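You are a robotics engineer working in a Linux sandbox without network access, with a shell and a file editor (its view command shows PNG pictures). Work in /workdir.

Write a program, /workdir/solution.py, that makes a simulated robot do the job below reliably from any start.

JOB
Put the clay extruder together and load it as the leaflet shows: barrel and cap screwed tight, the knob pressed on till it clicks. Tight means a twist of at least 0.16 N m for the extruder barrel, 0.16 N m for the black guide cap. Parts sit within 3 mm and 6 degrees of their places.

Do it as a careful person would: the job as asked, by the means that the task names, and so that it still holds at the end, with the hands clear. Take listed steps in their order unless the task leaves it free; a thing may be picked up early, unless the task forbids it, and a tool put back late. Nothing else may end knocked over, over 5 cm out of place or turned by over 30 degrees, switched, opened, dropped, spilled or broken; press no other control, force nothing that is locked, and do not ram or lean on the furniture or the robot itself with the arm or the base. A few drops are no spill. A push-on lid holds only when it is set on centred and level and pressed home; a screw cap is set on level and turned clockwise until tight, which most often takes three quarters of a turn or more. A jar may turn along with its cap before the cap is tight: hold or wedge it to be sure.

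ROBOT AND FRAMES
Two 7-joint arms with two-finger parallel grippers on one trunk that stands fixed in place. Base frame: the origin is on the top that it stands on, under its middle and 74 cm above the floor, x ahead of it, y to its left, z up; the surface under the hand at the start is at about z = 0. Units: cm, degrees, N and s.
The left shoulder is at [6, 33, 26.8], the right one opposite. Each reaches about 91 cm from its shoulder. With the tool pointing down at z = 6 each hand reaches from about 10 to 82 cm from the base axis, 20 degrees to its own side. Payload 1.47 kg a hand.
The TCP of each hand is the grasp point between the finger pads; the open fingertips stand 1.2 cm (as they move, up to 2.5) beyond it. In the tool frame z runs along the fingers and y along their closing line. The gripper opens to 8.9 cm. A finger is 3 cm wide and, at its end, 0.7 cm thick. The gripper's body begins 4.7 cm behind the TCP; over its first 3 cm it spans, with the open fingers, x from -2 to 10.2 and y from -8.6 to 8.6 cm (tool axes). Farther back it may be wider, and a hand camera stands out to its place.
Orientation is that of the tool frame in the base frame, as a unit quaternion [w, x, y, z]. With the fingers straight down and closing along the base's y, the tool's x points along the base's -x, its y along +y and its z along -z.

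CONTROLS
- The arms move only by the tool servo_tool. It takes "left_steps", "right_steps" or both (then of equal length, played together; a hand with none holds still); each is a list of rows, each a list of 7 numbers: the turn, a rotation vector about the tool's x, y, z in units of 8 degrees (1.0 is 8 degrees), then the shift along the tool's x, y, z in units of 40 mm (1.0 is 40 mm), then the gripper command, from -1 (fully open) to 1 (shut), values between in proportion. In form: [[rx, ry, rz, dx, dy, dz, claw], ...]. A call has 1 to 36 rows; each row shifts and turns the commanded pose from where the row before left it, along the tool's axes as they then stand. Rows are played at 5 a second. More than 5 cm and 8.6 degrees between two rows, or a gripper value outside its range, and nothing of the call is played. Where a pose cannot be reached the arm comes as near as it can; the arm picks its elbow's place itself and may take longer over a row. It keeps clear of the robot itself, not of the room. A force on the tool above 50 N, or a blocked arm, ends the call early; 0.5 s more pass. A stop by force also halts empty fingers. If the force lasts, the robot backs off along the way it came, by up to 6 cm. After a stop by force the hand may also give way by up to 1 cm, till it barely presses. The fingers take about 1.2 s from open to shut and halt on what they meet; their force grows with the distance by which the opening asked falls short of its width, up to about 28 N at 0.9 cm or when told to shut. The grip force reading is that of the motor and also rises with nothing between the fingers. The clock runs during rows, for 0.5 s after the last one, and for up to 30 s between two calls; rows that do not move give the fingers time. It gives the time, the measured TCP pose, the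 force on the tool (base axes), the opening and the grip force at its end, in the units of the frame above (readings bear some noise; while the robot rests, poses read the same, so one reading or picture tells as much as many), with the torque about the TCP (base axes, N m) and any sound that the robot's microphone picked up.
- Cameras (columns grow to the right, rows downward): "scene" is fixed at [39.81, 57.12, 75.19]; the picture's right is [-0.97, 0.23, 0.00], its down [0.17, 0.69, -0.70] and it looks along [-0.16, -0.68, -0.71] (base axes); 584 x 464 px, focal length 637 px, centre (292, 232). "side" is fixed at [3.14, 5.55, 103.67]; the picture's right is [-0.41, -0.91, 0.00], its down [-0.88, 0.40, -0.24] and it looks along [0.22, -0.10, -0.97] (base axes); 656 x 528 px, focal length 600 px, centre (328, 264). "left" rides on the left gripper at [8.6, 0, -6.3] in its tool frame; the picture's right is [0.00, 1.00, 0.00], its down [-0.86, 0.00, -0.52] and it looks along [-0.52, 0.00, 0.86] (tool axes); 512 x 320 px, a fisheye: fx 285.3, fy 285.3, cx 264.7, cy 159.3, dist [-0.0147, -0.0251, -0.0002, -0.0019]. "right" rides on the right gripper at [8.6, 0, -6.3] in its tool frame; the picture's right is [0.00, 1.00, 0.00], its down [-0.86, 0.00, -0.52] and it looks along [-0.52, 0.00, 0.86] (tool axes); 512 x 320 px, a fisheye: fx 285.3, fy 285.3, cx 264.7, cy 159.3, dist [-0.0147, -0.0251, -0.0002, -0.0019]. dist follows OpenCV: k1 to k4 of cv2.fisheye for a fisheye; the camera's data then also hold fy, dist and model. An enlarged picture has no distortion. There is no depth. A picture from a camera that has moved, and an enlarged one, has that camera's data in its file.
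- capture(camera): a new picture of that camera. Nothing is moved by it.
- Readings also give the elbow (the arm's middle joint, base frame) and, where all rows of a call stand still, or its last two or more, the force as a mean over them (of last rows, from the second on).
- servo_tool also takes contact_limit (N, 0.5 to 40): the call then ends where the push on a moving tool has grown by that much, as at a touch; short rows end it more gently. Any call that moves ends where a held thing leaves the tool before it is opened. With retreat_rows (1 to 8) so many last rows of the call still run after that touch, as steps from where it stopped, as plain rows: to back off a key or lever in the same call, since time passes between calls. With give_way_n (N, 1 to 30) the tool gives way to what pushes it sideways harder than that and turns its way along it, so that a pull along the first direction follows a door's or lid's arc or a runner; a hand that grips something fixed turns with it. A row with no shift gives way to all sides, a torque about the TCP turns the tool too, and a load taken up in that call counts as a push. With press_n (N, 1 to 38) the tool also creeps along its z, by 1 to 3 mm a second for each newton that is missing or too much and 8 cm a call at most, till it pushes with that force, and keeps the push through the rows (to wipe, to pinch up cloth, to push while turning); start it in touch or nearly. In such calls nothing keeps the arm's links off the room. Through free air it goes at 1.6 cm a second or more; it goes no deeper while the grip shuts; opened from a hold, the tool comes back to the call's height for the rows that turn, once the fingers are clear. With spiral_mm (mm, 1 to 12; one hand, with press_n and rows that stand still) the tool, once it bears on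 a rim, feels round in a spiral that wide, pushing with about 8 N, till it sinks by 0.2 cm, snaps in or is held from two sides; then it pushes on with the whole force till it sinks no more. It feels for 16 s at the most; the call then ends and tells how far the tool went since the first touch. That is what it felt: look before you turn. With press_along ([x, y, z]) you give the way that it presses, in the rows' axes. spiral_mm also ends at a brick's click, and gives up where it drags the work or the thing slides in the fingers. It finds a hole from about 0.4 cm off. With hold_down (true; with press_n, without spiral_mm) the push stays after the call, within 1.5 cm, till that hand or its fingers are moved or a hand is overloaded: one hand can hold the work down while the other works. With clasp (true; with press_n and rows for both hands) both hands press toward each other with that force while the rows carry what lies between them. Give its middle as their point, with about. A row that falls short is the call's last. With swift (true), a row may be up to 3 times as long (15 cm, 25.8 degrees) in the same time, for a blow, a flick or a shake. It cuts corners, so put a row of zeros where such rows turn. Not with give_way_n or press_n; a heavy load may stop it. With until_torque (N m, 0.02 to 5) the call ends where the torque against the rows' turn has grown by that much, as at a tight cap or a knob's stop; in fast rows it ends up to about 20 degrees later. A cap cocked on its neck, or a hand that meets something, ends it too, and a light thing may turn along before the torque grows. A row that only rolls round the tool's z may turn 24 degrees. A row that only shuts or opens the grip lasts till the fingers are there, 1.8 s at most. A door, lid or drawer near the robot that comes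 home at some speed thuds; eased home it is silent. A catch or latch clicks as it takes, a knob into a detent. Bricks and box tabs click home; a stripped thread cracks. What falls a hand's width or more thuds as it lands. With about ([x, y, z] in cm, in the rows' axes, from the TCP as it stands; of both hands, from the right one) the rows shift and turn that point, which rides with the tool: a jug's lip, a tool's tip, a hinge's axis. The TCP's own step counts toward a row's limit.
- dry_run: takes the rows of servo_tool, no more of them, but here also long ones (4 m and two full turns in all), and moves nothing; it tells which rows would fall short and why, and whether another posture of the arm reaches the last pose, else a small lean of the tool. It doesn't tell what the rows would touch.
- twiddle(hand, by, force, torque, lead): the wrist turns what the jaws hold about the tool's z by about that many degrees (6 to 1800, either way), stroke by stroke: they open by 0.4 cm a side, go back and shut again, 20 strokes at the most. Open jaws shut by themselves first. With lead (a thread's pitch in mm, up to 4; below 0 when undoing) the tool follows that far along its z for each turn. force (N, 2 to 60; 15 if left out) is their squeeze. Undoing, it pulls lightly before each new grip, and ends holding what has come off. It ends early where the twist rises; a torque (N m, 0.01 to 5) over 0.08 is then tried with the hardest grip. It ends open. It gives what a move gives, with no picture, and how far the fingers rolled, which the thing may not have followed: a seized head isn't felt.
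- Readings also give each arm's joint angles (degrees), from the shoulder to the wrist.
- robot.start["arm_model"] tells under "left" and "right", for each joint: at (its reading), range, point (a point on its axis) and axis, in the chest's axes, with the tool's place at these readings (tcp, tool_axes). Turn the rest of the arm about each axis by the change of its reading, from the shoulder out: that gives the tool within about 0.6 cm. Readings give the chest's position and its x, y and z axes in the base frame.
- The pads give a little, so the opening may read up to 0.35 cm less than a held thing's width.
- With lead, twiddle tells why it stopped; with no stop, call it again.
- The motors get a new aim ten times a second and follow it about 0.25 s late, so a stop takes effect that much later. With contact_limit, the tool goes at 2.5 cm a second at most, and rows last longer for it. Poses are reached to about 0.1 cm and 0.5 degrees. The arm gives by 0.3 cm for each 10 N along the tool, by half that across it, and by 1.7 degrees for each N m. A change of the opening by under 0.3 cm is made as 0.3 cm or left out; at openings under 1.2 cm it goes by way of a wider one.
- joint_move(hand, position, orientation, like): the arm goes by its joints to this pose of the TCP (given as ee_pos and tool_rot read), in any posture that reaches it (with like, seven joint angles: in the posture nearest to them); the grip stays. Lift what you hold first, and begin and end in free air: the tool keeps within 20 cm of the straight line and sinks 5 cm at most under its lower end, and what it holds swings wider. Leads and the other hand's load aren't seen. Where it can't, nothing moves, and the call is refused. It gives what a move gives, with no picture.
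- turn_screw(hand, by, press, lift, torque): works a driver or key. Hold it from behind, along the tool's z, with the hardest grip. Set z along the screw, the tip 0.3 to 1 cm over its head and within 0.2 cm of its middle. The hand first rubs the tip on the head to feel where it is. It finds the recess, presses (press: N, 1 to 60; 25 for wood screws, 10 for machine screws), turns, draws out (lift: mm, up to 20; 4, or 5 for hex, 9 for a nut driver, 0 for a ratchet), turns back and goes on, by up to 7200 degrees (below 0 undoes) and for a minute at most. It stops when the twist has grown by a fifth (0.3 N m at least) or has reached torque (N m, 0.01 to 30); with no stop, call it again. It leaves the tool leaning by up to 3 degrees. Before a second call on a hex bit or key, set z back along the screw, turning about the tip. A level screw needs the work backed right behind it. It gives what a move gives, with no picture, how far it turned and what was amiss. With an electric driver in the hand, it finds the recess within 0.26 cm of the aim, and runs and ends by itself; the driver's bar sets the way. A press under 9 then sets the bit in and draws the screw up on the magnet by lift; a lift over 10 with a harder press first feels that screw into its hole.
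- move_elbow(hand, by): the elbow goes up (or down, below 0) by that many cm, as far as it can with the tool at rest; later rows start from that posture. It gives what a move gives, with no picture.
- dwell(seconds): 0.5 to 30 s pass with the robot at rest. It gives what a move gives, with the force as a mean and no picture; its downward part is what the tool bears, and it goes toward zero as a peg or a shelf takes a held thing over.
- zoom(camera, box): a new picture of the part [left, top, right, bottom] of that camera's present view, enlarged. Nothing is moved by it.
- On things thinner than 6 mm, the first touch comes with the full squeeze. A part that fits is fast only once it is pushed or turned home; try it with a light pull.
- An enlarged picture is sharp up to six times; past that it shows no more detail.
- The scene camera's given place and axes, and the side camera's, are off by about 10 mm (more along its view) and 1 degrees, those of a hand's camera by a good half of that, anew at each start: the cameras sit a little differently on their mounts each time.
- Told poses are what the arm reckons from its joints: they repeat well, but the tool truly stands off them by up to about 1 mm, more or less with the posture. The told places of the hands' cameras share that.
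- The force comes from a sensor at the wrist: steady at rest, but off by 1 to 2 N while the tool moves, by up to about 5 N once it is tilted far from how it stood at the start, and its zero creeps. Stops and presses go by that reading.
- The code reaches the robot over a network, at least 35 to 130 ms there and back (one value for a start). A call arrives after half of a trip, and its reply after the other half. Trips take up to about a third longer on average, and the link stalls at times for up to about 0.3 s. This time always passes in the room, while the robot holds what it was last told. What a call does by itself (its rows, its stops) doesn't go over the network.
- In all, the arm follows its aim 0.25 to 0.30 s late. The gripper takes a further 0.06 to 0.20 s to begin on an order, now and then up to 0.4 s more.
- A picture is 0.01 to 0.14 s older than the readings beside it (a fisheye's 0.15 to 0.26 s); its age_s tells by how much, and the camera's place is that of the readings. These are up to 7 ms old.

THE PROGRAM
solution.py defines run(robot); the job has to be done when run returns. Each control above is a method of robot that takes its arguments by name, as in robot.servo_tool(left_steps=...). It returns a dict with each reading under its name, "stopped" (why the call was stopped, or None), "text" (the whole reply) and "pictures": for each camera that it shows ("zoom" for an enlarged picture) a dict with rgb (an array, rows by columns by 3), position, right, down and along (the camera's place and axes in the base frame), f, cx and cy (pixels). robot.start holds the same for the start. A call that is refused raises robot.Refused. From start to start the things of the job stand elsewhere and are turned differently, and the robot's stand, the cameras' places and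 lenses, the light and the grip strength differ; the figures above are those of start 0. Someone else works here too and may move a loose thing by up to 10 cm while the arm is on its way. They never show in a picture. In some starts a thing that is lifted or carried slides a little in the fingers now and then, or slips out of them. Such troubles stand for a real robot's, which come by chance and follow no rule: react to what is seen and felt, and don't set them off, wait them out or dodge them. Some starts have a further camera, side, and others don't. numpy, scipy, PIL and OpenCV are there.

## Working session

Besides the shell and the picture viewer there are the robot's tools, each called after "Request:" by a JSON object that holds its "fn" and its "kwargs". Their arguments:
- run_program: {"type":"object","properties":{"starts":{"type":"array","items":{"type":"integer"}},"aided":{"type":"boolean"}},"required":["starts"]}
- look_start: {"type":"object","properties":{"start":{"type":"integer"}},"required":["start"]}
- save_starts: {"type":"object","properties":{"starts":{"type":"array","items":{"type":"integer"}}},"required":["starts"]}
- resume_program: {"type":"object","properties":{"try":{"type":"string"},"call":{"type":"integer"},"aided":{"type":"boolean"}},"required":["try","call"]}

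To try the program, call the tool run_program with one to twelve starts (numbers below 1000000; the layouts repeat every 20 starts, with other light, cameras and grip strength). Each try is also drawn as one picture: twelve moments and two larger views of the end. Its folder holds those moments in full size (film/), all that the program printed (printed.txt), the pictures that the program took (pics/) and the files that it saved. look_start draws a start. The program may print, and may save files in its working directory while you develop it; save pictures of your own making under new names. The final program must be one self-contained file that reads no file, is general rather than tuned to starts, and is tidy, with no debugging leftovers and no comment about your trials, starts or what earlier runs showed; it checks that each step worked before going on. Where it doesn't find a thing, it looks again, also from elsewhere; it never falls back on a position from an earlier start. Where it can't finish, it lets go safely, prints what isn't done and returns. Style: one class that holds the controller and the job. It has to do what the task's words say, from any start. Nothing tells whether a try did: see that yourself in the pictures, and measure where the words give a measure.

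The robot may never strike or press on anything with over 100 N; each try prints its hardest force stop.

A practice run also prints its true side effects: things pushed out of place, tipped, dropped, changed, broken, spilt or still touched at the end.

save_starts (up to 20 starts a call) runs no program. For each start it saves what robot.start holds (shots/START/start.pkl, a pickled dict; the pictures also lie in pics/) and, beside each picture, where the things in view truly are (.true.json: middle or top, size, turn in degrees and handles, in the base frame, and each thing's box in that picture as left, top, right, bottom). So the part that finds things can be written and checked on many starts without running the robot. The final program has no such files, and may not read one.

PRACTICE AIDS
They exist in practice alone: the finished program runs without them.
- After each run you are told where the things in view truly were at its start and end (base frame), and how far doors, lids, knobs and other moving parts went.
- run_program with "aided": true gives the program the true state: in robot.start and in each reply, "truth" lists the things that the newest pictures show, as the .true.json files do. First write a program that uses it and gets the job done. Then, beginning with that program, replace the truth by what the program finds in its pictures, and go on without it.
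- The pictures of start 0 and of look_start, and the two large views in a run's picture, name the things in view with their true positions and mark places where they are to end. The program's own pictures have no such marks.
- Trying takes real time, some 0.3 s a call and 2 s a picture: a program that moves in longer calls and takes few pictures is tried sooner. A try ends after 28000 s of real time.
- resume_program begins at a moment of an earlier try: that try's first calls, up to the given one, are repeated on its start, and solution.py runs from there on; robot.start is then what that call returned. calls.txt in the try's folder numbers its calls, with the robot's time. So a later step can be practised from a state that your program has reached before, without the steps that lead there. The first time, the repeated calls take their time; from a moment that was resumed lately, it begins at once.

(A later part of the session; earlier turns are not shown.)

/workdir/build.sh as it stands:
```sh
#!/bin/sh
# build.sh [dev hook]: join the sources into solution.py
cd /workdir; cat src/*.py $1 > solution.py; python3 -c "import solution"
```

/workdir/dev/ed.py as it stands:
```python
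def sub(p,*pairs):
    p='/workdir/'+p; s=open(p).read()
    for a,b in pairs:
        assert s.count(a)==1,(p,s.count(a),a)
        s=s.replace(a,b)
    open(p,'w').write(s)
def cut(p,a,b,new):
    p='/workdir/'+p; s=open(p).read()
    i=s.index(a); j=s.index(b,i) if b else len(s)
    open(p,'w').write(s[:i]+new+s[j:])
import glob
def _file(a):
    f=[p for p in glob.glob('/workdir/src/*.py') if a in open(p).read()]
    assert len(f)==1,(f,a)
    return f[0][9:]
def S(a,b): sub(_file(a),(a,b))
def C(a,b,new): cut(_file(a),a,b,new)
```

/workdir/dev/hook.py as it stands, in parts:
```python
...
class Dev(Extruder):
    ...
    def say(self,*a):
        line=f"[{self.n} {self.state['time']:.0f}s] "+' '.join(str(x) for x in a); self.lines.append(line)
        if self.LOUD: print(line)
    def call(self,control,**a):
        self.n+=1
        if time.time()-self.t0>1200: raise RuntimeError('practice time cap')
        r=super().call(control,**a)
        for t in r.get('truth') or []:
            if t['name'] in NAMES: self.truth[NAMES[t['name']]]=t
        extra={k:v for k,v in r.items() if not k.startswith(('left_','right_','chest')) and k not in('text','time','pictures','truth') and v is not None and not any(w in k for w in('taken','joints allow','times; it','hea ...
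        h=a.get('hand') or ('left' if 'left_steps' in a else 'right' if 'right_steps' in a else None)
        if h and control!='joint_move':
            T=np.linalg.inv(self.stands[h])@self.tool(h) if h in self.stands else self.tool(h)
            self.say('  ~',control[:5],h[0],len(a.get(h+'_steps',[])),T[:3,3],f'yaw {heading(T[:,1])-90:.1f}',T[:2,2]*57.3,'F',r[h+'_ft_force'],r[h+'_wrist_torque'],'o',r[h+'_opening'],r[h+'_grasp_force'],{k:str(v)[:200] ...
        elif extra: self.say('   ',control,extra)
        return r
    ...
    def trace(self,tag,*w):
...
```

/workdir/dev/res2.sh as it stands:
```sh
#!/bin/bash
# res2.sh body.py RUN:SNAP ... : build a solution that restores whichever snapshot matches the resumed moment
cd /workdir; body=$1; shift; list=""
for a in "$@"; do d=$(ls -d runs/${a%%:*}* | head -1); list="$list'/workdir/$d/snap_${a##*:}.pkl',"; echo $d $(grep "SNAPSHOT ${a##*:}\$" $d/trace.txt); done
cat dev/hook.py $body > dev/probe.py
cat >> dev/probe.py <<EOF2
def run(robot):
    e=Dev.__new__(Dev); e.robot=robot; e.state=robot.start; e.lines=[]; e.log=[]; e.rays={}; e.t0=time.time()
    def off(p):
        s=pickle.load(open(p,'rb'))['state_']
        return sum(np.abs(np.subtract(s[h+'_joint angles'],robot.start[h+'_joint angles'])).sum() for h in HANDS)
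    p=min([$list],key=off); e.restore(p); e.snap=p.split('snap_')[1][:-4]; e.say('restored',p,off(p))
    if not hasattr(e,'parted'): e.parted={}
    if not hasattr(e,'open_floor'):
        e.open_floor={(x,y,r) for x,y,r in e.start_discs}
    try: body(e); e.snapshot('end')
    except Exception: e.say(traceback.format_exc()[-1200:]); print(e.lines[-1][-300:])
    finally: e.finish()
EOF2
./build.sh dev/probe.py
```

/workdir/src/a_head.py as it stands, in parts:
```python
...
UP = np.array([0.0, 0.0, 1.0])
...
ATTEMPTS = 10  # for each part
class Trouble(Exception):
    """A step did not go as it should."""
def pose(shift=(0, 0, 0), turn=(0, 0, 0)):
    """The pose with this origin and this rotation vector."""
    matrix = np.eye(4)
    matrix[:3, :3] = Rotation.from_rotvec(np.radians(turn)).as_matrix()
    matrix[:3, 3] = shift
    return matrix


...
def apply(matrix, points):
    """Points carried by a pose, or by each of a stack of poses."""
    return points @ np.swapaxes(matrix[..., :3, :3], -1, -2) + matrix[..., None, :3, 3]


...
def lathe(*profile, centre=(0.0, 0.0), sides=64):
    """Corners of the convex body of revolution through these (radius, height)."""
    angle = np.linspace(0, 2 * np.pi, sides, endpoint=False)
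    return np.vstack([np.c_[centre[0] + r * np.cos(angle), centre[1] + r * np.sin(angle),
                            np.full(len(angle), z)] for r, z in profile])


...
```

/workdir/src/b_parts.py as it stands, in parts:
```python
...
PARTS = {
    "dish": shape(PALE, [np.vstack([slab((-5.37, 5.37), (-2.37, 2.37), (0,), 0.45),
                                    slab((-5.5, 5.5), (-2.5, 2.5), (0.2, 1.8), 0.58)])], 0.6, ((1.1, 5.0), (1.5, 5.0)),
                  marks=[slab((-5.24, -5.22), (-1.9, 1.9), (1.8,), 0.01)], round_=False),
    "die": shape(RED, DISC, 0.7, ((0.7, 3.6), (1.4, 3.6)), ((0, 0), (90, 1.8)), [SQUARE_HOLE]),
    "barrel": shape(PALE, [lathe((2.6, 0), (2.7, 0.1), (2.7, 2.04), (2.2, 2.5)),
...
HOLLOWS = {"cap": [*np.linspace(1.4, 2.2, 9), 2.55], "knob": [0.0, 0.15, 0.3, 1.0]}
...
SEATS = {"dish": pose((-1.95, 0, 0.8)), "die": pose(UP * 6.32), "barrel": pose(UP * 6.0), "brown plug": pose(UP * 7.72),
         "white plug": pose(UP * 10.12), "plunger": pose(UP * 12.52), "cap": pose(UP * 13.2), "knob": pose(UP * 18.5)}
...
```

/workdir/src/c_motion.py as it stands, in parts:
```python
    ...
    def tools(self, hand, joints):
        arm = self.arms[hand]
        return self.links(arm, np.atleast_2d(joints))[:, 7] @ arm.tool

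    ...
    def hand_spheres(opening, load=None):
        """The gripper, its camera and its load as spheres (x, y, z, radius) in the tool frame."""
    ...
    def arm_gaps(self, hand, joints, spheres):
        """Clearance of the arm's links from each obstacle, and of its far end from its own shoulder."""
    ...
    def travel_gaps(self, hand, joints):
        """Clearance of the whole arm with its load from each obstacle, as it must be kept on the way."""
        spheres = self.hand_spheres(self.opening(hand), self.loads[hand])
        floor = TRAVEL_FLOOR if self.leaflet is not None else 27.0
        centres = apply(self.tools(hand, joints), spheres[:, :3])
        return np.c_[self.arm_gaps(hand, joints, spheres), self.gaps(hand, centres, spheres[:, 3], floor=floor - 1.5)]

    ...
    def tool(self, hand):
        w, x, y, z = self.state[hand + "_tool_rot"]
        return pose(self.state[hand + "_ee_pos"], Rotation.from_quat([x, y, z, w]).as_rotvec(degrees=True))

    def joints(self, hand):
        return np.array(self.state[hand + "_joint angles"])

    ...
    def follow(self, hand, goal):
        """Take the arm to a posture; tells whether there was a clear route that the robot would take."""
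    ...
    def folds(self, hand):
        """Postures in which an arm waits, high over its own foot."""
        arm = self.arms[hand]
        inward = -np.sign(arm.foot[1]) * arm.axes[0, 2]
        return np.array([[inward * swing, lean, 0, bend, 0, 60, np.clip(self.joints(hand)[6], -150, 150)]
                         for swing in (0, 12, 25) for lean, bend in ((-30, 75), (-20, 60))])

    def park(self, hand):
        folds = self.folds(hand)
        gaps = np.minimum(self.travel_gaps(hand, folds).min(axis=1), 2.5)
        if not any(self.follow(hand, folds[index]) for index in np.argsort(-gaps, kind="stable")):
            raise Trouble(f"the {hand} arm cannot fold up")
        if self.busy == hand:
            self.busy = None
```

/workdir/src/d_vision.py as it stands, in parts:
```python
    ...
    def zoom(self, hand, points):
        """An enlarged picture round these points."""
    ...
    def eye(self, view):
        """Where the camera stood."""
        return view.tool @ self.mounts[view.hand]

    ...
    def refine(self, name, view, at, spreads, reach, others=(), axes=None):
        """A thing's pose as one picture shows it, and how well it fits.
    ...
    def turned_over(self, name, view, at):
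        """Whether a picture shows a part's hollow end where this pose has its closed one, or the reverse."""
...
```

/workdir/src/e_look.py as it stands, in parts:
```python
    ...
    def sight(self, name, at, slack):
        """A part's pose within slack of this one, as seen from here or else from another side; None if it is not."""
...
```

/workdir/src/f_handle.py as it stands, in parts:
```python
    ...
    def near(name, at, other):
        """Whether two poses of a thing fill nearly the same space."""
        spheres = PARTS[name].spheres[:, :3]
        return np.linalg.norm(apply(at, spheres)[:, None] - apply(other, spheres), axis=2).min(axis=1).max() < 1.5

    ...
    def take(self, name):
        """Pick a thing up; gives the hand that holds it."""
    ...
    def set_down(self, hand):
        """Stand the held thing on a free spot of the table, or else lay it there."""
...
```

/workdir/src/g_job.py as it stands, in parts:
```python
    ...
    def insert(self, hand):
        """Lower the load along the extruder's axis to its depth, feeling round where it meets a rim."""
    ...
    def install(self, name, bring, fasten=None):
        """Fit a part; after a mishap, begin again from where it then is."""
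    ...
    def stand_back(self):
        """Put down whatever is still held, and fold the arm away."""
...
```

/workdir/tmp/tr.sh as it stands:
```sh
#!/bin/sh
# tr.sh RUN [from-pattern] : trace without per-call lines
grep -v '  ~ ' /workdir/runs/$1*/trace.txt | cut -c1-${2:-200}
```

```bash
cd /workdir && python3 - <<'EOF'
import sys; sys.path.insert(0,'dev')
from ed import *
S('lathe((1.87, 0), (1.9, 0.03), (1.9, 1.48)','lathe((1.8, 0), (1.9, 0.1), (1.9, 1.48)')
S('(darkness < 0.7)','(darkness < 0.58)')
S('''    def turned_over(self, name, view, at):
        """Whether a picture shows a part's hollow end where this pose has its closed one, or the reverse."""
        local = np.linalg.inv(self.eye(view)) @ at
''','''    def turned_over(self, hand, name, at):
        """Whether a close look shows a part's hollow end where this pose has its closed one, or the reverse."""
        view = self.zoom(hand, apply(at, PARTS[name].corners))
        at, quality = self.refine(name, view, at, (0.5, 0.5, 0.02, 0, 0, 5), 0.5)
        local = np.linalg.inv(self.eye(view)) @ at
''')
S('''        return abs(facing) > 0.6 and (darkness''','''        return quality > 0.15 and abs(facing) > 0.6 and (darkness''')
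S('''                del self.things[name]
            elif self.near(name, self.things[name], before):''','''                del self.things[name]
            elif name in HOLLOWS and name in self.parted and self.turned_over(hand, name, self.things[name]):
                self.things[name] = self.things[name] @ pose(UP * PARTS[name].height, (0, 180, 0))
            elif self.near(name, self.things[name], before):''')
S('''        at = self.sight(name, self.stands[self.busy] @ SEATS[name], 0.2)
''','''        at = self.sight(name, self.stands[self.busy] @ SEATS[name], 0.2)
''')
S('''        starts = [at @ pose(turn=(0, 0, yaw)) for yaw in range(0, 90, 15)] if name == "die" else [at]
''','''        starts = [at]
        if name == "die":  # its hole may be turned any way
            starts = [at @ pose(turn=(0, 0, yaw)) for yaw in range(0, 90, 15)]
        if name == "dish":  # its long sides fit wherever along them it stands
            starts = [at @ pose((shift, 0, 0)) for shift in (0, -0.3, 0.3, -0.6, 0.6)]
''')
EOF
cat > tmp/b.py <<'EOF'
def body(e):
    for n in ('cap','knob'):
        e.things.pop(n,None)
        a={'dish':(e.bring_dish,e.slide_dish),'barrel':(e.insert,e.screw),'cap':(e.insert,e.screw),'knob':(e.insert,e.click_knob)}.get(n,(e.insert,))
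        try: e.install(n,*a); print('installed',n)
        except Trouble as t: print('gave up',t)
    e.stand_back()
EOF
dev/res2.sh tmp/b.py 040:end; tail -2 runs/040*/calls.txt | cut -c1-150
```

```text
runs/040_start55 [349 693s] SNAPSHOT end
346 693.2 s capture
347 693.3 s zoom
```

Request:
{"fn": "resume_program", "kwargs": {"try": "040_start55", "call": 347, "aided": true}}

```text
start 55: the program ran to its end; ended at 1171 s after 277 calls; force stops 0; side effects: none; picture: runs/041_start55/film.png
truly, at the start (base frame, cm): catch dish middle [47.6, 44.4, 0.9], turned -65.0 degrees; red die middle [43.5, 22.1, 0.7], turned 168.0 degrees; brown clay plug middle [38.4, -8.3, 1.2], turned 73.0 degrees; white clay plug middle [47.2, -11.0, 1.2], turned -122.0 degrees; plunger middle [38.0, -1.8, 3.4], turned 174.0 degrees; extruder barrel middle [15.9, 22.6, 2.5], turned 41.0 degrees; black guide cap middle [22.4, -0.7, 0.8], turned -114.0 degrees; orange palm knob middle [14.6, -3.8, 1.1], turned -121.0 degrees; green die middle [26.5, 26.0, 0.7], turned -90.0 degrees; yellow die middle [27.5, 40.0, 0.7], turned -90.0 degrees; clay extruder leaflet middle [63.0, 11.8, 13.3], turned -94.0 degrees
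truly, at the end (base frame, cm): catch dish middle [30.6, 11.0, 1.7], turned 90.0 degrees; plunger middle [32.5, 11.0, 15.9], turned 175.0 degrees; extruder barrel middle [32.5, 11.0, 10.0], turned -88.0 degrees; black guide cap middle [32.5, 11.0, 14.0], turned -34.0 degrees; orange palm knob middle [24.0, -20.4, 1.1], turned 171.0 degrees
installed cap
Once more: the right arm finds no way there.
Once more: the right arm finds no way there.
Once more: the right arm finds no way there.
Once more: the right arm finds no way there.
Once more: the right arm finds no way there.
Once more: the right arm finds no way there.
Once more: the right arm finds no way there.
Once more: the right arm finds no way there.
Once more: the right arm finds no way there.
Once more: the right arm finds no way there.
gave up the knob could not be fitted
```

```bash
cd /workdir && sh tmp/tr.sh 041 190 | grep -vE 'SNAP|feel' | head -60
```

```text
[349 689s] restored /workdir/runs/040_start55/snap_end.pkl 4.600000000000001
[361 703s] pinned cap [34.01 -9.14  0.8 ] views 3 q 0.96 tilt 1 err [ 0.08 -0.04  0.06] true z 0.8 tilt 180 yaw -140.0 vs 1
[364 725s] hover cap left cost 1.0 yaw 0 lean (0, 0) hold 0 score 0.90 err [ 0.04 -0.07 -0.  ] true z 0.8 tilt 180 yaw -140.0 vs 1
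[365 725s] hollow cap -0.9287423218880767 0.28392595
[369 732s] hover cap left cost 4.2 yaw -225 lean (45, 0) hold 0 score 0.89 err [ 0.06  0.   -0.  ] true z 0.8 tilt 180 yaw -140.0 vs -179
[370 732s] hollow cap 0.9995721058628808 0.3974605
[372 737s] inspect cap q 0.33 err [0.05 0.01 0.  ] true z 0.8 tilt 180 yaw -140.0 vs -179
[385 763s] sink left [-0.01 -0.    0.28] foot [  1.11 -20.69   2.78] F [0.4, 0.6, 1.1] [-0.01, 0.01, 0.03]
[395 784s] hover cap right cost 4.8 yaw -120 lean (-35, 0) hold 0 score 0.88 err [-0.12 -0.04  0.  ] true z 2.8 tilt 90 yaw 150.0 vs 151
[396 784s] hollow cap -0.7388004982351092 0.91022897
[398 788s] inspect cap q 0.39 err [-0.09 -0.08  0.  ] true z 2.8 tilt 90 yaw 150.0 vs 149
[409 814s] sink left [-0.05  0.05  0.5 ] foot [  1.39 -19.93   0.19] F [0.3, -0.1, -1.1] [-0.07, -0.02, -0.01]
[414 822s] hover cap right cost 1.5 yaw 75 lean (0, 0) hold 0 score 0.86 err [ 0.07 -0.09  0.  ] true z 0.8 tilt 0 yaw 38.0 vs 74
[415 822s] hollow cap -0.9191643068482971 0.96823275
[417 826s] inspect cap q 0.56 err [ 0.1  -0.04  0.01] true z 0.8 tilt 0 yaw 38.0 vs 74
[430 862s] sink left [ 0.02 -0.05  0.44] foot [ 0.02 -0.05 13.81] F [0.3, -0.8, 0.2] [0.01, 0.0, -0.02]
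[435 976s] inspect cap q 0.77 err [-0.03  0.03  0.01] true z 14.0 tilt 0 yaw -34.0 vs 1
[435 976s] check cap [-0.05  0.05 13.21] [ 0.1 -0.2  0.5]
[449 996s] pinned knob [ 18.86 -11.83   1.1 ] views 3 q 0.82 tilt 177 err [-0.05  0.03  0.09] true z 1.1 tilt 180 yaw -73.0 vs -120
[454 1016s] hover knob right cost 3.5 yaw -75 lean (-45, 0) hold 0 score 0.81 err [-0.12 -0.11  0.  ] true z 1.1 tilt 180 yaw -73.0 vs 60
[455 1016s] hollow knob 0.6855320966828347 0.38007054
[457 1020s] inspect knob q 0.57 err [-0.05 -0.19  0.04] true z 1.1 tilt 180 yaw -73.0 vs 59
[471 1044s] sink left [0.05 0.01 0.41] foot [-12.94 -17.9    2.01] F [-1.3, 0.0, 0.8] [-0.05, -0.18, -0.15]
[477 1055s] hover knob right cost 3.3 yaw -60 lean (-35, 0) hold 0 score 0.88 err [-0.02 -0.05  0.  ] true z 1.9 tilt 90 yaw 30.0 vs 30
[478 1055s] hollow knob -0.7326971315006985 0.8731518
[480 1059s] inspect knob q 0.90 err [-0.01 -0.06  0.04] true z 1.9 tilt 90 yaw 30.0 vs 31
[493 1075s] TROUBLE the right arm finds no way there
[500 1077s] TROUBLE the right arm finds no way there
[513 1082s] TROUBLE the right arm finds no way there
[526 1090s] TROUBLE the right arm finds no way there
[539 1098s] TROUBLE the right arm finds no way there
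[552 1106s] TROUBLE the right arm finds no way there
[565 1115s] TROUBLE the right arm finds no way there
[578 1123s] TROUBLE the right arm finds no way there
[591 1130s] TROUBLE the right arm finds no way there
[604 1138s] TROUBLE the right arm finds no way there
[619 1158s] sink left [0.15 0.19 2.5 ] foot [-12.96 -29.81   2.5 ] F [-0.6, -1.9, 1.3] [0.15, -0.02, -0.07]
[626 1171s] real 335s
```

```bash
cd /workdir && awk -F'[][ ]' '$2>=480 && $2<=514' runs/041*/trace.txt | cut -c1-250; sed -n '478,500p' runs/041*/calls.txt | cut -c1-200; grep -n "refus" -i runs/041*/*.txt | head -3
```

```text
[480 1059s] inspect knob q 0.90 err [-0.01 -0.06  0.04] true z 1.9 tilt 90 yaw 30.0 vs 31
[481 1060s]   ~ servo r 2 [-14.5  -15.4    7.18] yaw -59.5 [ 16.72 -28.23] F [0.2, -0.1, -0.5] [-0.02, 0.0, -0.01] o 5.59 0.1  miss [-0.03 -0.03  0.02]
[482 1063s]   ~ servo r 12 [-14.47 -15.38   3.14] yaw -59.5 [ 16.72 -28.23] F [0.5, 0.0, -0.8] [-0.07, 0.03, -0.04] o 5.59 0.0  miss [-0.   -0.01  0.03]
[483 1065s]   ~ servo r 3 [-14.47 -15.37   3.15] yaw -59.6 [ 16.69 -28.23] F [0.6, -0.1, -0.4] [-0.04, 0.05, -0.04] o 3.77 27.5 
[484 1068s]   ~ servo r 9 [-14.51 -15.36  14.16] yaw -59.5 [ 16.72 -28.23] F [0.2, -0.3, -0.8] [-0.02, 0.01, -0.01] o 3.77 26.8  miss [-0.04  0.01  0.05]
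[485 1068s] feel knob q 0.80 0.80 open 3.77 d [-0.01 -0.07 -0.04] [-0.   0.1 -0. ] mid [-0.79 -0.07  1.98] err [-0.02 -0.08  0.09] true z 12.9 tilt 90 yaw 30.0 vs 30
[493 1075s] TROUBLE the right arm finds no way there
[494 1077s] SNAPSHOT knob2
[500 1077s] TROUBLE the right arm finds no way there
[507 1082s] SNAPSHOT knob3
[513 1082s] TROUBLE the right arm finds no way there
478 1063.4 s servo_tool
479 1065.2 s servo_tool
480 1067.7 s servo_tool
481 1067.7 s zoom
482 1072.7 s joint_move
483 1074.6 s joint_move
484 1077.2 s dwell
485 1082.3 s dwell
486 1090.0 s dwell
487 1098.1 s dwell
488 1106.2 s dwell
489 1114.6 s dwell
490 1122.8 s dwell
491 1130.3 s dwell
492 1138.1 s dwell
493 1145.7 s dwell
494 1156.6 s servo_tool
495 1157.6 s servo_tool
496 1159.2 s servo_tool
497 1161.6 s servo_tool
498 1162.6 s servo_tool
499 1164.7 s joint_move
500 1167.1 s joint_move
```

```bash
cd /workdir && python3 - <<'EOF'
s=open('dev/hook.py').read()
s=s.replace("        r=super().call(control,**a)\n        for t in r.get","        try: r=super().call(control,**a)\n        except Trouble as t: self.say('REFUSED',t,{k:np.round(v,1) for k,v in a.items() if k in('position','like')},'from',self.joints(a['hand']) if 'hand' in a else ''); raise\n        for t in r.get")
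open('dev/hook.py','w').write(s)
EOF
cat > tmp/b.py <<'EOF'
def body(e):
    try: e.set_down(e.busy)
    except Trouble as t: print(t)
EOF
dev/res2.sh tmp/b.py 041:knob2
```

```text
runs/041_start55 [494 1077s] SNAPSHOT knob2
```

Request:
{"fn": "resume_program", "kwargs": {"try": "041_start55", "call": 484, "aided": true}}

```text
start 55: the program ran to its end; ended at 1075 s after 6 calls; force stops 0; side effects: ext knob is still touched; picture: runs/042_start55/film.png
truly, at the start (base frame, cm): catch dish middle [47.6, 44.4, 0.9], turned -65.0 degrees; red die middle [43.5, 22.1, 0.7], turned 168.0 degrees; brown clay plug middle [38.4, -8.3, 1.2], turned 73.0 degrees; white clay plug middle [47.2, -11.0, 1.2], turned -122.0 degrees; plunger middle [38.0, -1.8, 3.4], turned 174.0 degrees; extruder barrel middle [15.9, 22.6, 2.5], turned 41.0 degrees; black guide cap middle [22.4, -0.7, 0.8], turned -114.0 degrees; orange palm knob middle [14.6, -3.8, 1.1], turned -121.0 degrees; green die middle [26.5, 26.0, 0.7], turned -90.0 degrees; yellow die middle [27.5, 40.0, 0.7], turned -90.0 degrees; clay extruder leaflet middle [63.0, 11.8, 13.3], turned -94.0 degrees
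truly, at the end (base frame, cm): catch dish middle [30.6, 11.0, 1.7], turned 90.0 degrees; plunger middle [32.5, 11.0, 15.9], turned 175.0 degrees; extruder barrel middle [32.5, 11.0, 10.0], turned -88.0 degrees; black guide cap middle [32.5, 11.0, 14.0], turned -34.0 degrees; orange palm knob middle [20.6, -18.8, 13.8], turned -72.0 degrees
the right arm finds no way there
```

```bash
cd /workdir && sh tmp/tr.sh 042 520
```

```text
[494 1072s] restored /workdir/runs/041_start55/snap_knob2.pkl 1.399999999999988
[495 1072s] REFUSED joint_move was refused (it found no way there; nothing moved) {'position': array([ 22.5, -17. ,  14. ]), 'like': array([124.1,  34. , -76.7, 129. ,  11.3,  97.3, 148.9])} from [121.3   8.8 -68.8 133.5  -3.7  93.4  54.8]
[496 1072s] REFUSED joint_move was refused (it found no way there; nothing moved) {'position': array([ 28.5, -17. ,  14. ]), 'like': array([111.3,  41.7, -72.6, 120.5,  11.1,  97.7, 140.8])} from [121.3   8.8 -68.8 133.5  -3.7  93.4  54.8]
[497 1072s] REFUSED joint_move was refused (it found no way there; nothing moved) {'position': array([ 27.9, -16.8,  14. ]), 'like': array([134. ,  34.5, -78.7, 132.6,  -2.6,  83.5, 135. ])} from [121.3   8.8 -68.8 133.5  -3.7  93.4  54.8]
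[498 1072s] REFUSED joint_move was refused (it found no way there; nothing moved) {'position': array([ 27.4, -11. ,  14. ]), 'like': array([106.6,   6.9, -33.6, 135.4, -34.1,  82.7, 150.2])} from [121.3   8.8 -68.8 133.5  -3.7  93.4  54.8]
[499 1072s] REFUSED joint_move was refused (it found no way there; nothing moved) {'position': array([ 29. , -17.4,  14. ]), 'like': array([ 94.4,  42.9, -70.9, 115.7,  22.6, 107.6, 152.6])} from [121.3   8.8 -68.8 133.5  -3.7  93.4  54.8]
[500 1072s] REFUSED joint_move was refused (it found no way there; nothing moved) {'position': array([ 21.9, -10.8,  14. ]), 'like': array([102.6,  15.6, -34.4, 124.7, -11.5,  93.6, 159.9])} from [121.3   8.8 -68.8 133.5  -3.7  93.4  54.8]
[500 1072s] SNAPSHOT end
[500 1072s] real 5s
```

```bash
cd /workdir && cat > tmp/b.py <<'EOF'
def body(e):
    h='right'; j0=e.joints(h); print(e.tool(h).round(2)[:3].tolist())
    def go(j):
        T=e.tools(h,np.array(j))[0]; x,y,z,w=Rotation.from_matrix(T[:3,:3]).as_quat().tolist()
        try: e.call('joint_move',hand=h,position=T[:3,3].tolist(),orientation=[w,x,y,z],like=list(map(float,j))); print('ok',np.round(j),e.joints(h)); return True
        except Trouble as t: print('no',np.round(j),T[:3,3],T[:3,2],T[:3,0], e.travel_gaps(h,np.array(j)).round(1)[0][[-1]],e.arm_gaps(h,np.array(j),e.hand_spheres(4))[0].round(1)[-1]); return False
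    g=np.array([111.3,41.7,-72.6,120.5,11.1,97.7,140.8])
    for f in (0.2,0.4,0.6,0.8,1.0): go(j0+(g-j0)*f)
    e.park(h); go(g); go([106.6,6.9,-33.6,135.4,-34.1,82.7,150.2])
EOF
dev/res2.sh tmp/b.py 041:knob2
```

```text
runs/041_start55 [494 1077s] SNAPSHOT knob2
```

Request:
{"fn": "resume_program", "kwargs": {"try": "041_start55", "call": 484, "aided": true}}

```text
start 55: the program ran to its end; ended at 1095 s after 13 calls; force stops 0; side effects: ext knob is still touched; picture: runs/043_start55/film.png
truly, at the start (base frame, cm): catch dish middle [47.6, 44.4, 0.9], turned -65.0 degrees; red die middle [43.5, 22.1, 0.7], turned 168.0 degrees; brown clay plug middle [38.4, -8.3, 1.2], turned 73.0 degrees; white clay plug middle [47.2, -11.0, 1.2], turned -122.0 degrees; plunger middle [38.0, -1.8, 3.4], turned 174.0 degrees; extruder barrel middle [15.9, 22.6, 2.5], turned 41.0 degrees; black guide cap middle [22.4, -0.7, 0.8], turned -114.0 degrees; orange palm knob middle [14.6, -3.8, 1.1], turned -121.0 degrees; green die middle [26.5, 26.0, 0.7], turned -90.0 degrees; yellow die middle [27.5, 40.0, 0.7], turned -90.0 degrees; clay extruder leaflet middle [63.0, 11.8, 13.3], turned -94.0 degrees
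truly, at the end (base frame, cm): catch dish middle [30.6, 11.0, 1.7], turned 90.0 degrees; plunger middle [32.5, 11.0, 15.9], turned 175.0 degrees; extruder barrel middle [32.5, 11.0, 10.0], turned -88.0 degrees; black guide cap middle [32.5, 11.0, 14.0], turned -34.0 degrees; orange palm knob middle [28.0, -12.1, 12.2], turned -70.0 degrees; green die middle [26.5, 26.0, 0.7], turned -90.0 degrees; clay extruder leaflet middle [63.0, 11.8, 13.3], turned -94.0 degrees
[[0.94, 0.08, -0.34, 21.96], [-0.2, -0.68, -0.7, -17.56], [-0.29, 0.73, -0.62, 14.85]]
ok [119.  15. -70. 131.  -1.  94.  72.] [118.6  14.9 -68.7 130.9  -1.1  94.2  72.3]
ok [117.  22. -70. 128.   2.  95.  89.] [116.2  21.  -68.9 128.2   1.6  95.1  90. ]
ok [115.  29. -71. 126.   5.  96. 106.] [114.8  27.6 -70.4 125.8   4.8  95.8 107. ]
ok [113.  35. -72. 123.   8.  97. 124.] [113.8  36.1 -72.7 123.1   8.8  97.  122.9]
ok [111.  42. -73. 120.  11.  98. 141.] [111.3  41.1 -72.4 120.6  10.7  97.6 141.2]
ok [111.  42. -73. 120.  11.  98. 141.] [110.8  41.2 -71.9 120.4  10.7  97.7 141.6]
ok [107.   7. -34. 135. -34.  83. 150.] [104.1   6.8 -31.  135.3 -34.3  83.  150.4]
```

```bash
cd /workdir && python3 - <<'EOF'
import sys; sys.path.insert(0,'dev')
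from ed import *
C('''    def follow(self, hand, goal):''','''    def folds(self, hand):''','''    def follow(self, hand, goal):
        """Take the arm to a posture; tells whether there was a clear route that the robot would take."""
        route = self.route(hand, goal)
        return route is not None and all(self.swing(hand, posture) for posture in route)

    def swing(self, hand, goal):
        """Follow a line of the joints, halving it where the tool would curve or the robot refuses it."""
        start, share = self.joints(hand), np.linspace(0, 1, 9)[:, None]
        tools = self.tools(hand, start + share * (goal - start))
        points = tools[:, :3, 3]
        if np.linalg.norm(points - points[0] - share * (points[-1] - points[0]), axis=1).max() < 4.5:
            x, y, z, w = Rotation.from_matrix(tools[-1, :3, :3]).as_quat().tolist()
            try:
                stopped = self.call("joint_move", hand=hand, position=points[-1].tolist(), orientation=[w, x, y, z],
                                    like=goal.tolist())["stopped"]
            except Trouble:
                if np.abs(goal - start).max() < 20:
                    return False
            else:
                self.aims[hand] = self.tool(hand) if stopped else tools[-1]
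                if stopped:
                    raise Trouble(f"the {hand} arm was stopped: {stopped}")
                return True
        return self.swing(hand, (start + goal) / 2) and self.swing(hand, goal)

''')
EOF
cat > tmp/b.py <<'EOF'
def body(e):
    n='knob'
    try: e.install(n,e.insert,e.click_knob); print('installed',n)
    except Trouble as t: print('gave up',t)
    e.stand_back()
EOF
dev/res2.sh tmp/b.py 041:knob2
```

```text
runs/041_start55 [494 1077s] SNAPSHOT knob2
```

Request:
{"fn": "resume_program", "kwargs": {"try": "041_start55", "call": 484, "aided": true}}

```text
start 55: the program ran to its end; ended at 1155 s after 46 calls; force stops 0; side effects: none; picture: runs/044_start55/film.png
truly, at the start (base frame, cm): catch dish middle [47.6, 44.4, 0.9], turned -65.0 degrees; red die middle [43.5, 22.1, 0.7], turned 168.0 degrees; brown clay plug middle [38.4, -8.3, 1.2], turned 73.0 degrees; white clay plug middle [47.2, -11.0, 1.2], turned -122.0 degrees; plunger middle [38.0, -1.8, 3.4], turned 174.0 degrees; extruder barrel middle [15.9, 22.6, 2.5], turned 41.0 degrees; black guide cap middle [22.4, -0.7, 0.8], turned -114.0 degrees; orange palm knob middle [14.6, -3.8, 1.1], turned -121.0 degrees; green die middle [26.5, 26.0, 0.7], turned -90.0 degrees; yellow die middle [27.5, 40.0, 0.7], turned -90.0 degrees; clay extruder leaflet middle [63.0, 11.8, 13.3], turned -94.0 degrees
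truly, at the end (base frame, cm): catch dish middle [30.6, 11.0, 1.7], turned 90.0 degrees; plunger middle [32.5, 11.0, 15.9], turned 175.0 degrees; extruder barrel middle [32.5, 11.0, 10.0], turned -88.0 degrees; black guide cap middle [32.5, 11.0, 14.0], turned -34.0 degrees; orange palm knob middle [32.5, 11.0, 19.6], turned -131.0 degrees
installed knob
```

```bash
cd /workdir && python3 - <<'EOF'
import sys; sys.path.insert(0,'dev')
from ed import *
S('''    def swing(self, hand, goal):''','''    def swing(self, hand, goal, halvings=4):''')
S('''        if np.linalg.norm(points - points[0] - share * (points[-1] - points[0]), axis=1).max() < 4.5:
''','''        bow = np.linalg.norm(points - points[0] - share * (points[-1] - points[0]), axis=1).max()
        if bow < 4.5 or not halvings:
''')
S('''                if np.abs(goal - start).max() < 20:''','''                if np.abs(goal - start).max() < 20 or not halvings:''')
S('''        return self.swing(hand, (start + goal) / 2) and self.swing(hand, goal)''','''        return all(self.swing(hand, part, halvings - 1) for part in ((start + goal) / 2, goal))''')
S('''        for _ in range(ATTEMPTS):
            load = self.loads[self.busy]
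''','''        for failures in range(ATTEMPTS):
            load = self.loads[self.busy]
''')
S('''                self.trace("TROUBLE", trouble)
''','''                self.trace("TROUBLE", trouble)
            if failures % 2:  # it may not be where it is thought to be
                self.things.pop(name, None)
''')
EOF
cat >> dev/hook.py <<'EOF'
EOF
cat dev/hook.py dev/drop.py > tmp/hd.py; ./build.sh tmp/hd.py
```

```text
(no output)
```

Request:
{"fn": "run_program", "kwargs": {"starts": [70,71,72,73,74,75,76,77,78,79], "aided": true}}

```text
start 70: the program ran to its end; ended at 1161 s after 497 calls; force stops 0; side effects: ext die round was pushed out of place; picture: runs/045_start70/film.png
truly, at the start (base frame, cm): catch dish middle [41.3, 14.2, 0.9], turned 154.0 degrees; red die middle [43.4, -1.2, 0.7], turned -28.0 degrees; brown clay plug middle [41.0, -12.8, 1.2], turned -79.0 degrees; white clay plug middle [25.3, -22.9, 1.2], turned 80.0 degrees; plunger middle [39.2, -20.8, 3.4], turned 155.0 degrees; extruder barrel middle [33.0, 33.2, 2.5], turned -27.0 degrees; black guide cap middle [11.7, -4.2, 0.8], turned -112.0 degrees; orange palm knob middle [17.6, -29.3, 1.1], turned -75.0 degrees; clay extruder leaflet middle [60.4, 5.1, 13.3], turned -83.0 degrees; green die middle [26.5, 11.0, 0.7], turned -90.0 degrees; yellow die middle [27.5, 25.0, 0.7], turned -90.0 degrees
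truly, at the end (base frame, cm): catch dish middle [30.6, -4.1, 1.7], turned 90.0 degrees; red die middle [32.5, -4.0, 7.0], turned -90.0 degrees; brown clay plug middle [32.5, -4.0, 8.9], turned -175.0 degrees; white clay plug middle [32.5, -3.9, 11.3], turned 138.0 degrees; plunger middle [32.5, -4.0, 15.9], turned 155.0 degrees; extruder barrel middle [32.5, -4.0, 10.0], turned 49.0 degrees; black guide cap middle [32.5, -4.0, 14.2], turned 144.0 degrees; orange palm knob middle [17.6, -29.3, 1.1], turned -75.0 degrees; green die middle [21.8, 8.7, 0.7], turned -149.0 degrees; clay extruder leaflet middle [60.4, 5.1, 13.3], turned -83.0 degrees; yellow die middle [27.5, 25.0, 0.7], turned -90.0 degrees
Once more: the left arm was stopped: stopped: test drop.
Once more: the left hand was stopped: test drop.
Once more: the left hand was stopped in row 6 (left hand): the held thing left the tool; the commanded pose is now the measured one.
Once more: the white plug is not under the hand.
Once more: the left arm was stopped: stopped: test drop.
Once more: the right arm was stopped: stopped: test drop.
Once more: the right hand was stopped in row 9 (right hand): the held thing left the tool; the commanded pose is now the measured one.
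", line 1681, in call
    if time.time()-self.t0>1200: raise RuntimeError('practice time cap')
                                 ^^^^^^^^^^^^^^^^^^^^^^^^^^^^^^^^^^^^^^^
RuntimeError: practice time cap

start 71: the program ran to its end; ended at 431 s after 194 calls; force stops 0; side effects: none; picture: runs/045_start71/film.png
truly, at the start (base frame, cm): catch dish middle [41.2, 38.4, 0.9], turned 35.0 degrees; red die middle [11.4, 25.3, 0.7], turned 122.0 degrees; brown clay plug middle [49.9, 1.7, 1.2], turned 107.0 degrees; white clay plug middle [41.0, -14.5, 1.2], turned -91.0 degrees; plunger middle [23.0, -3.2, 3.4], turned 16.0 degrees; extruder barrel middle [43.3, 18.6, 2.5], turned 3.0 degrees; black guide cap middle [23.2, -11.6, 0.8], turned 30.0 degrees; orange palm knob middle [31.5, -29.8, 1.1], turned -78.0 degrees; green die middle [26.5, 21.0, 0.7], turned -90.0 degrees; yellow die middle [27.5, 35.0, 0.7], turned -90.0 degrees; clay extruder leaflet middle [63.3, 0.8, 13.3], turned -90.0 degrees
truly, at the end (base frame, cm): catch dish middle [30.6, 6.1, 1.7], turned -90.0 degrees; red die middle [11.4, 25.3, 0.7], turned 122.0 degrees; brown clay plug middle [49.9, 1.7, 1.2], turned 107.0 degrees; white clay plug middle [41.0, -14.5, 1.2], turned -91.0 degrees; plunger middle [23.0, -3.2, 3.4], turned 16.0 degrees; extruder barrel middle [43.3, 18.6, 2.5], turned 3.0 degrees; black guide cap middle [23.2, -11.6, 0.8], turned 30.0 degrees; orange palm knob middle [31.5, -29.8, 1.1], turned -78.0 degrees
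Once more: no grip reaches the die.
Once more: no grip reaches the die.
Once more: no grip reaches the die.
Once more: no grip reaches the die.
Once more: no grip reaches the die.
Once more: no grip reaches the die.
Once more: no grip reaches the die.
Once more: no grip reaches the die.
Once more: no grip reaches the die.
Once more: no grip reaches the die.
Giving up: the die could not be fitted. Not fitted: die, barrel, brown plug, white plug, plunger, cap, knob.

start 72: the program ran to its end; ended at 864 s after 357 calls; force stops 0; side effects: none; picture: runs/045_start72/film.png
truly, at the start (base frame, cm): catch dish middle [41.0, 28.6, 0.9], turned -66.0 degrees; red die middle [13.5, 11.4, 0.7], turned -39.0 degrees; brown clay plug middle [22.2, -26.5, 1.2], turned 94.0 degrees; white clay plug middle [10.3, -0.5, 1.2], turned 132.0 degrees; plunger middle [31.2, 15.1, 3.4], turned 84.0 degrees; extruder barrel middle [40.2, 2.2, 2.5], turned 95.0 degrees; black guide cap middle [25.5, -19.2, 0.8], turned -135.0 degrees; orange palm knob middle [27.1, -35.1, 1.1], turned -36.0 degrees; clay extruder leaflet middle [58.4, -3.2, 13.3], turned -99.0 degrees; green die middle [21.5, 11.0, 0.7], turned -90.0 degrees; yellow die middle [22.5, 25.0, 0.7], turned -90.0 degrees
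truly, at the end (base frame, cm): catch dish middle [25.6, -4.0, 1.7], turned -90.0 degrees; red die middle [27.5, -4.0, 7.0], turned -90.0 degrees; white clay plug middle [27.5, -4.0, 11.3], turned -169.0 degrees; plunger middle [27.5, -4.0, 15.9], turned 29.0 degrees; extruder barrel middle [27.5, -4.0, 10.0], turned -128.0 degrees; black guide cap middle [27.5, -4.0, 14.0], turned -129.0 degrees; orange palm knob middle [27.5, -4.0, 19.6], turned -36.0 degrees
Once more: the right hand was stopped: test drop.
Once more: the left arm was stopped: stopped: test drop.
Once more: the plunger stops 0.6 cm too high.
The extruder is put together and loaded.

start 73: the program ran to its end; ended at 1245 s after 548 calls; force stops 0; side effects: none; picture: runs/045_start73/film.png
truly, at the start (base frame, cm): catch dish middle [27.7, 40.8, 0.9], turned 129.0 degrees; red die middle [29.0, -1.9, 0.7], turned 86.0 degrees; brown clay plug middle [14.4, -12.4, 1.2], turned 81.0 degrees; white clay plug middle [13.0, -21.2, 1.2], turned -140.0 degrees; plunger middle [6.8, 10.6, 3.4], turned 171.0 degrees; extruder barrel middle [31.4, 17.2, 2.5], turned 102.0 degrees; black guide cap middle [27.1, -13.2, 0.8], turned -40.0 degrees; orange palm knob middle [18.4, -28.9, 1.1], turned -67.0 degrees; clay extruder leaflet middle [51.2, 2.7, 13.3], turned -90.0 degrees; yellow die middle [17.5, 35.0, 0.7], turned -90.0 degrees
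truly, at the end (base frame, cm): catch dish middle [20.6, 6.0, 1.7], turned -90.0 degrees; red die middle [22.6, 6.0, 7.0], turned 0.0 degrees; brown clay plug middle [22.6, 6.0, 8.9], turned 84.0 degrees; plunger middle [22.5, 6.0, 15.9], turned 156.0 degrees; extruder barrel middle [22.5, 6.0, 10.0], turned -52.0 degrees; black guide cap middle [22.5, 6.0, 14.0], turned -36.0 degrees; orange palm knob middle [22.5, 6.0, 19.6], turned -64.0 degrees
Once more: the left hand was stopped: test drop.
Once more: the right hand was stopped in row 7 (right hand): the held thing left the tool; the commanded pose is now the measured one.
Once more: the right arm was stopped: stopped: test drop.
Once more: the left hand was stopped in row 5 (left hand): the held thing left the tool; the commanded pose is now the measured one.
Once more: the left hand was stopped: test drop.
The extruder is put together and loaded.

start 74: the program ran to its end; ended at 685 s after 320 calls; force stops 0; side effects: none; picture: runs/045_start74/film.png
truly, at the start (base frame, cm): catch dish middle [36.9, 30.7, 0.9], turned -100.0 degrees; red die middle [17.3, -3.1, 0.7], turned -68.0 degrees; brown clay plug middle [23.2, 12.5, 1.2], turned -89.0 degrees; white clay plug middle [40.9, -41.9, 1.2], turned 179.0 degrees; plunger middle [17.1, -10.9, 3.4], turned 79.0 degrees; extruder barrel middle [20.2, -19.5, 2.5], turned -60.0 degrees; black guide cap middle [30.9, -33.9, 0.8], turned 114.0 degrees; orange palm knob middle [44.4, -33.9, 1.1], turned 55.0 degrees; clay extruder leaflet middle [54.5, -6.5, 13.3], turned -102.0 degrees; yellow die middle [27.5, 20.0, 0.7], turned -90.0 degrees; green die middle [26.5, 6.0, 0.7], turned -90.0 degrees
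truly, at the end (base frame, cm): catch dish middle [30.6, -8.9, 1.7], turned -90.0 degrees; red die middle [32.6, -9.0, 7.0], turned -90.0 degrees; brown clay plug middle [32.4, -8.9, 8.9], turned -88.0 degrees; white clay plug middle [41.9, -28.5, 1.2], turned -151.0 degrees; plunger middle [17.1, -10.9, 3.4], turned 79.0 degrees; extruder barrel middle [32.5, -9.0, 10.0], turned 29.0 degrees; black guide cap middle [30.9, -33.9, 0.8], turned 114.0 degrees; orange palm knob middle [44.4, -33.9, 1.1], turned 55.0 degrees
Once more: the right hand was stopped: test drop.
Once more: the right arm was stopped: stopped: test drop.
Once more: no grip reaches the white plug.
Once more: no grip reaches the white plug.
Once more: no grip reaches the white plug.
Once more: no grip reaches the white plug.
Once more: no grip reaches the white plug.
Once more: no grip reaches the white plug.
Once more: no grip reaches the white plug.
Once more: no grip reaches the white plug.
Once more: no grip reaches the white plug.
Giving up: the white plug could not be fitted. Not fitted: white plug, plunger, cap, knob.

start 75: the program ran to its end; ended at 1058 s after 443 calls; force stops 0; side effects: none; picture: runs/045_start75/film.png
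truly, at the start (base frame, cm): catch dish middle [47.6, 44.5, 0.9], turned -65.0 degrees; red die middle [43.5, 22.1, 0.7], turned 168.0 degrees; brown clay plug middle [38.4, -8.2, 1.2], turned 73.0 degrees; white clay plug middle [47.2, -11.0, 1.2], turned -122.0 degrees; plunger middle [38.0, -1.8, 3.4], turned 174.0 degrees; extruder barrel middle [15.9, 22.6, 2.5], turned 42.0 degrees; black guide cap middle [22.4, -0.7, 0.8], turned -114.0 degrees; orange palm knob middle [14.6, -3.8, 1.1], turned -121.0 degrees; yellow die middle [27.5, 40.0, 0.7], turned -90.0 degrees; green die middle [26.5, 26.0, 0.7], turned -90.0 degrees; clay extruder leaflet middle [63.0, 11.8, 13.3], turned -94.0 degrees
truly, at the end (base frame, cm): catch dish middle [30.6, 11.1, 1.7], turned 90.0 degrees; red die middle [32.5, 11.1, 7.0], turned -180.0 degrees; brown clay plug middle [32.6, 11.0, 8.9], turned 24.0 degrees; white clay plug middle [32.4, 11.0, 11.3], turned -119.0 degrees; plunger middle [32.5, 11.0, 15.9], turned 170.0 degrees; extruder barrel middle [32.5, 11.0, 10.0], turned -10.0 degrees; black guide cap middle [32.5, 11.0, 14.0], turned -105.0 degrees; orange palm knob middle [32.5, 11.0, 19.6], turned -151.0 degrees
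Once more: the die is not under the hand.
Once more: the left arm was stopped: stopped: test drop.
Once more: the left arm was stopped: stopped: test drop.
Once more: the white plug has slipped out.
Once more: the left hand was stopped: test drop.
The extruder is put together and loaded.

start 76: the program ran to its end; ended at 423 s after 242 calls; force stops 0; side effects: none; picture: runs/045_start76/film.png
truly, at the start (base frame, cm): catch dish middle [46.4, 40.5, 0.9], turned 164.0 degrees; red die middle [10.3, 24.4, 0.7], turned -19.0 degrees; brown clay plug middle [39.9, 20.9, 1.2], turned 81.0 degrees; white clay plug middle [30.1, -11.0, 1.2], turned -76.0 degrees; plunger middle [44.4, -24.9, 3.4], turned 102.0 degrees; extruder barrel middle [34.5, 32.2, 2.5], turned -94.0 degrees; black guide cap middle [20.9, -32.0, 0.8], turned -10.0 degrees; orange palm knob middle [21.5, -12.6, 1.1], turned -131.0 degrees; green die middle [26.5, 21.0, 0.7], turned -90.0 degrees; yellow die middle [27.5, 35.0, 0.7], turned -90.0 degrees; clay extruder leaflet middle [58.4, 3.4, 13.3], turned -96.0 degrees
truly, at the end (base frame, cm): catch dish middle [29.3, 6.1, 1.7], turned -90.0 degrees; red die middle [10.3, 24.4, 0.7], turned -19.0 degrees; brown clay plug middle [39.9, 20.9, 1.2], turned 81.0 degrees; white clay plug middle [30.1, -11.0, 1.2], turned -76.0 degrees; plunger middle [44.4, -24.9, 3.4], turned 102.0 degrees; extruder barrel middle [34.5, 32.2, 2.5], turned -94.0 degrees; black guide cap middle [20.9, -32.0, 0.8], turned -10.0 degrees; orange palm knob middle [21.5, -12.6, 1.1], turned -131.0 degrees
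Once more: the left hand was stopped in row 8 (left hand): the held thing left the tool; the commanded pose is now the measured one.
Once more: the left hand was stopped: test drop.
Once more: the left hand was stopped in row 14 (left hand): the force on the tool changed by as much as was asked; the commanded pose now lies on the row's line, as far along as the tool got.
Once more: the left hand was stopped in row 6 (left hand): the force on the tool changed by as much as was asked; the commanded pose now lies on the row's line, as far along as the tool got.
Once more: the left hand was stopped in row 6 (left hand): the force on the tool changed by as much as was asked; the commanded pose now lies on the row's line, as far along as the tool got.
Once more: the left hand was stopped in row 6 (left hand): the force on the tool changed by as much as was asked; the commanded pose now lies on the row's line, as far along as the tool got.
Once more: the dish has slipped out.
Once more: the dish has slipped out.
Once more: the dish has slipped out.
Once more: the left hand was stopped in row 6 (left hand): the force on the tool changed by as much as was asked; the commanded pose now lies on the row's line, as far along as the tool got.
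Giving up: the dish could not be fitted. Not fitted: dish, die, barrel, brown plug, white plug, plunger, cap, knob.

start 77: the program ran to its end; ended at 991 s after 445 calls; force stops 0; side effects: none; picture: runs/045_start77/film.png
truly, at the start (base frame, cm): catch dish middle [38.4, 32.4, 0.9], turned -19.0 degrees; red die middle [35.7, 17.2, 0.7], turned -47.0 degrees; brown clay plug middle [38.0, -23.1, 1.2], turned 36.0 degrees; white clay plug middle [30.8, -22.2, 1.2], turned 51.0 degrees; plunger middle [41.0, 4.0, 3.4], turned 95.0 degrees; extruder barrel middle [18.9, -6.5, 2.5], turned 141.0 degrees; black guide cap middle [19.6, -32.8, 0.8], turned 119.0 degrees; orange palm knob middle [45.7, -32.6, 1.1], turned -2.0 degrees; clay extruder leaflet middle [61.1, -19.1, 13.3], turned -88.0 degrees; yellow die middle [27.5, 20.0, 0.7], turned -90.0 degrees; green die middle [26.5, 6.0, 0.7], turned -90.0 degrees
truly, at the end (base frame, cm): catch dish middle [30.6, -8.9, 1.7], turned -90.0 degrees; red die middle [32.5, -9.0, 7.0], turned -90.0 degrees; brown clay plug middle [32.5, -8.9, 8.9], turned 49.0 degrees; white clay plug middle [32.5, -9.0, 11.3], turned 48.0 degrees; plunger middle [32.5, -9.0, 15.9], turned 95.0 degrees; extruder barrel middle [32.5, -9.0, 10.0], turned 134.0 degrees; black guide cap middle [32.5, -9.0, 14.0], turned 93.0 degrees; orange palm knob middle [32.5, -9.0, 19.6], turned 47.0 degrees
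Once more: the right arm was stopped: stopped: test drop.
Once more: the brown plug has slipped out.
Once more: the left hand was stopped: test drop.
Once more: the left hand was stopped: test drop.
Once more: the right hand was stopped: test drop.
The extruder is put together and loaded.

start 78: the program ran to its end; ended at 959 s after 406 calls; force stops 0; side effects: none; picture: runs/045_start78/film.png
truly, at the start (base frame, cm): catch dish middle [28.2, 29.2, 0.9], turned 171.0 degrees; red die middle [10.1, 0.8, 0.7], turned 24.0 degrees; brown clay plug middle [36.2, -7.2, 1.2], turned -170.0 degrees; white clay plug middle [35.2, 4.5, 1.2], turned 119.0 degrees; plunger middle [14.8, -23.6, 3.4], turned -48.0 degrees; extruder barrel middle [26.9, -6.1, 2.5], turned 5.0 degrees; black guide cap middle [15.3, -11.0, 0.8], turned 174.0 degrees; orange palm knob middle [31.3, -15.1, 1.1], turned 141.0 degrees; clay extruder leaflet middle [51.7, -2.0, 13.3], turned -95.0 degrees; stoneware crock middle [57.0, -43.0, 5.0], turned -90.0 degrees; green die middle [16.5, 21.0, 0.7], turned -90.0 degrees; yellow die middle [17.5, 35.0, 0.7], turned -90.0 degrees
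truly, at the end (base frame, cm): catch dish middle [20.5, 6.1, 1.7], turned 91.0 degrees; red die middle [22.5, 6.0, 7.0], turned 0.0 degrees; brown clay plug middle [22.4, 6.0, 8.9], turned -171.0 degrees; white clay plug middle [22.5, 6.1, 11.3], turned 160.0 degrees; plunger middle [22.5, 6.0, 15.9], turned -58.0 degrees; extruder barrel middle [22.5, 6.0, 10.0], turned -30.0 degrees; black guide cap middle [22.5, 6.0, 14.0], turned -178.0 degrees; orange palm knob middle [27.3, -7.6, 1.1], turned -78.0 degrees
Once more: the brown plug has slipped out.
Once more: the left hand was stopped: test drop.
Once more: the left hand was stopped in row 5 (left hand): the force on the tool changed by as much as was asked; the commanded pose now lies on the row's line, as far along as the tool got.
Once more: the left arm was stopped: stopped: test drop.
Once more: the left arm finds no way there.
Once more: the left arm finds no way there.
Once more: the left arm finds no way there.
Once more: the left arm finds no way there.
Once more: the left arm finds no way there.
Once more: the left arm finds no way there.
Once more: the left arm finds no way there.
Once more: the left arm finds no way there.
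Once more: the left arm finds no way there.
Giving up: the knob could not be fitted. Not fitted: knob.

start 79: the program ran to its end; ended at 1035 s after 436 calls; force stops 0; side effects: none; picture: runs/045_start79/film.png
truly, at the start (base frame, cm): catch dish middle [40.9, 13.7, 0.9], turned -103.0 degrees; red die middle [29.8, -16.0, 0.7], turned 87.0 degrees; brown clay plug middle [44.2, -21.4, 1.2], turned -106.0 degrees; white clay plug middle [35.7, -27.7, 1.2], turned 67.0 degrees; plunger middle [11.9, -12.5, 3.4], turned -86.0 degrees; extruder barrel middle [9.9, -2.8, 2.5], turned -105.0 degrees; black guide cap middle [44.0, 0.5, 0.8], turned -9.0 degrees; orange palm knob middle [24.2, -39.6, 1.1], turned 172.0 degrees; green die middle [26.5, 11.0, 0.7], turned -90.0 degrees; clay extruder leaflet middle [60.2, -10.5, 13.3], turned -94.0 degrees; yellow die middle [27.5, 25.0, 0.7], turned -90.0 degrees
truly, at the end (base frame, cm): catch dish middle [30.6, -4.0, 1.7], turned -90.0 degrees; red die middle [32.6, -4.0, 7.0], turned 90.0 degrees; brown clay plug middle [32.5, -4.1, 8.9], turned -104.0 degrees; white clay plug middle [32.5, -4.0, 11.3], turned 63.0 degrees; plunger middle [32.5, -4.0, 15.9], turned -87.0 degrees; extruder barrel middle [32.5, -4.0, 10.0], turned 175.0 degrees; black guide cap middle [32.5, -4.0, 14.0], turned 7.0 degrees; orange palm knob middle [32.5, -4.0, 19.6], turned 128.0 degrees
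Once more: the die stops 0.4 cm too high.
Once more: what the fingers took does not look like the barrel.
Once more: the barrel has slipped out.
Once more: the left arm was stopped: stopped: test drop.
Once more: the brown plug has slipped out.
Once more: the left arm was stopped: stopped: test drop.
The extruder is put together and loaded.
```

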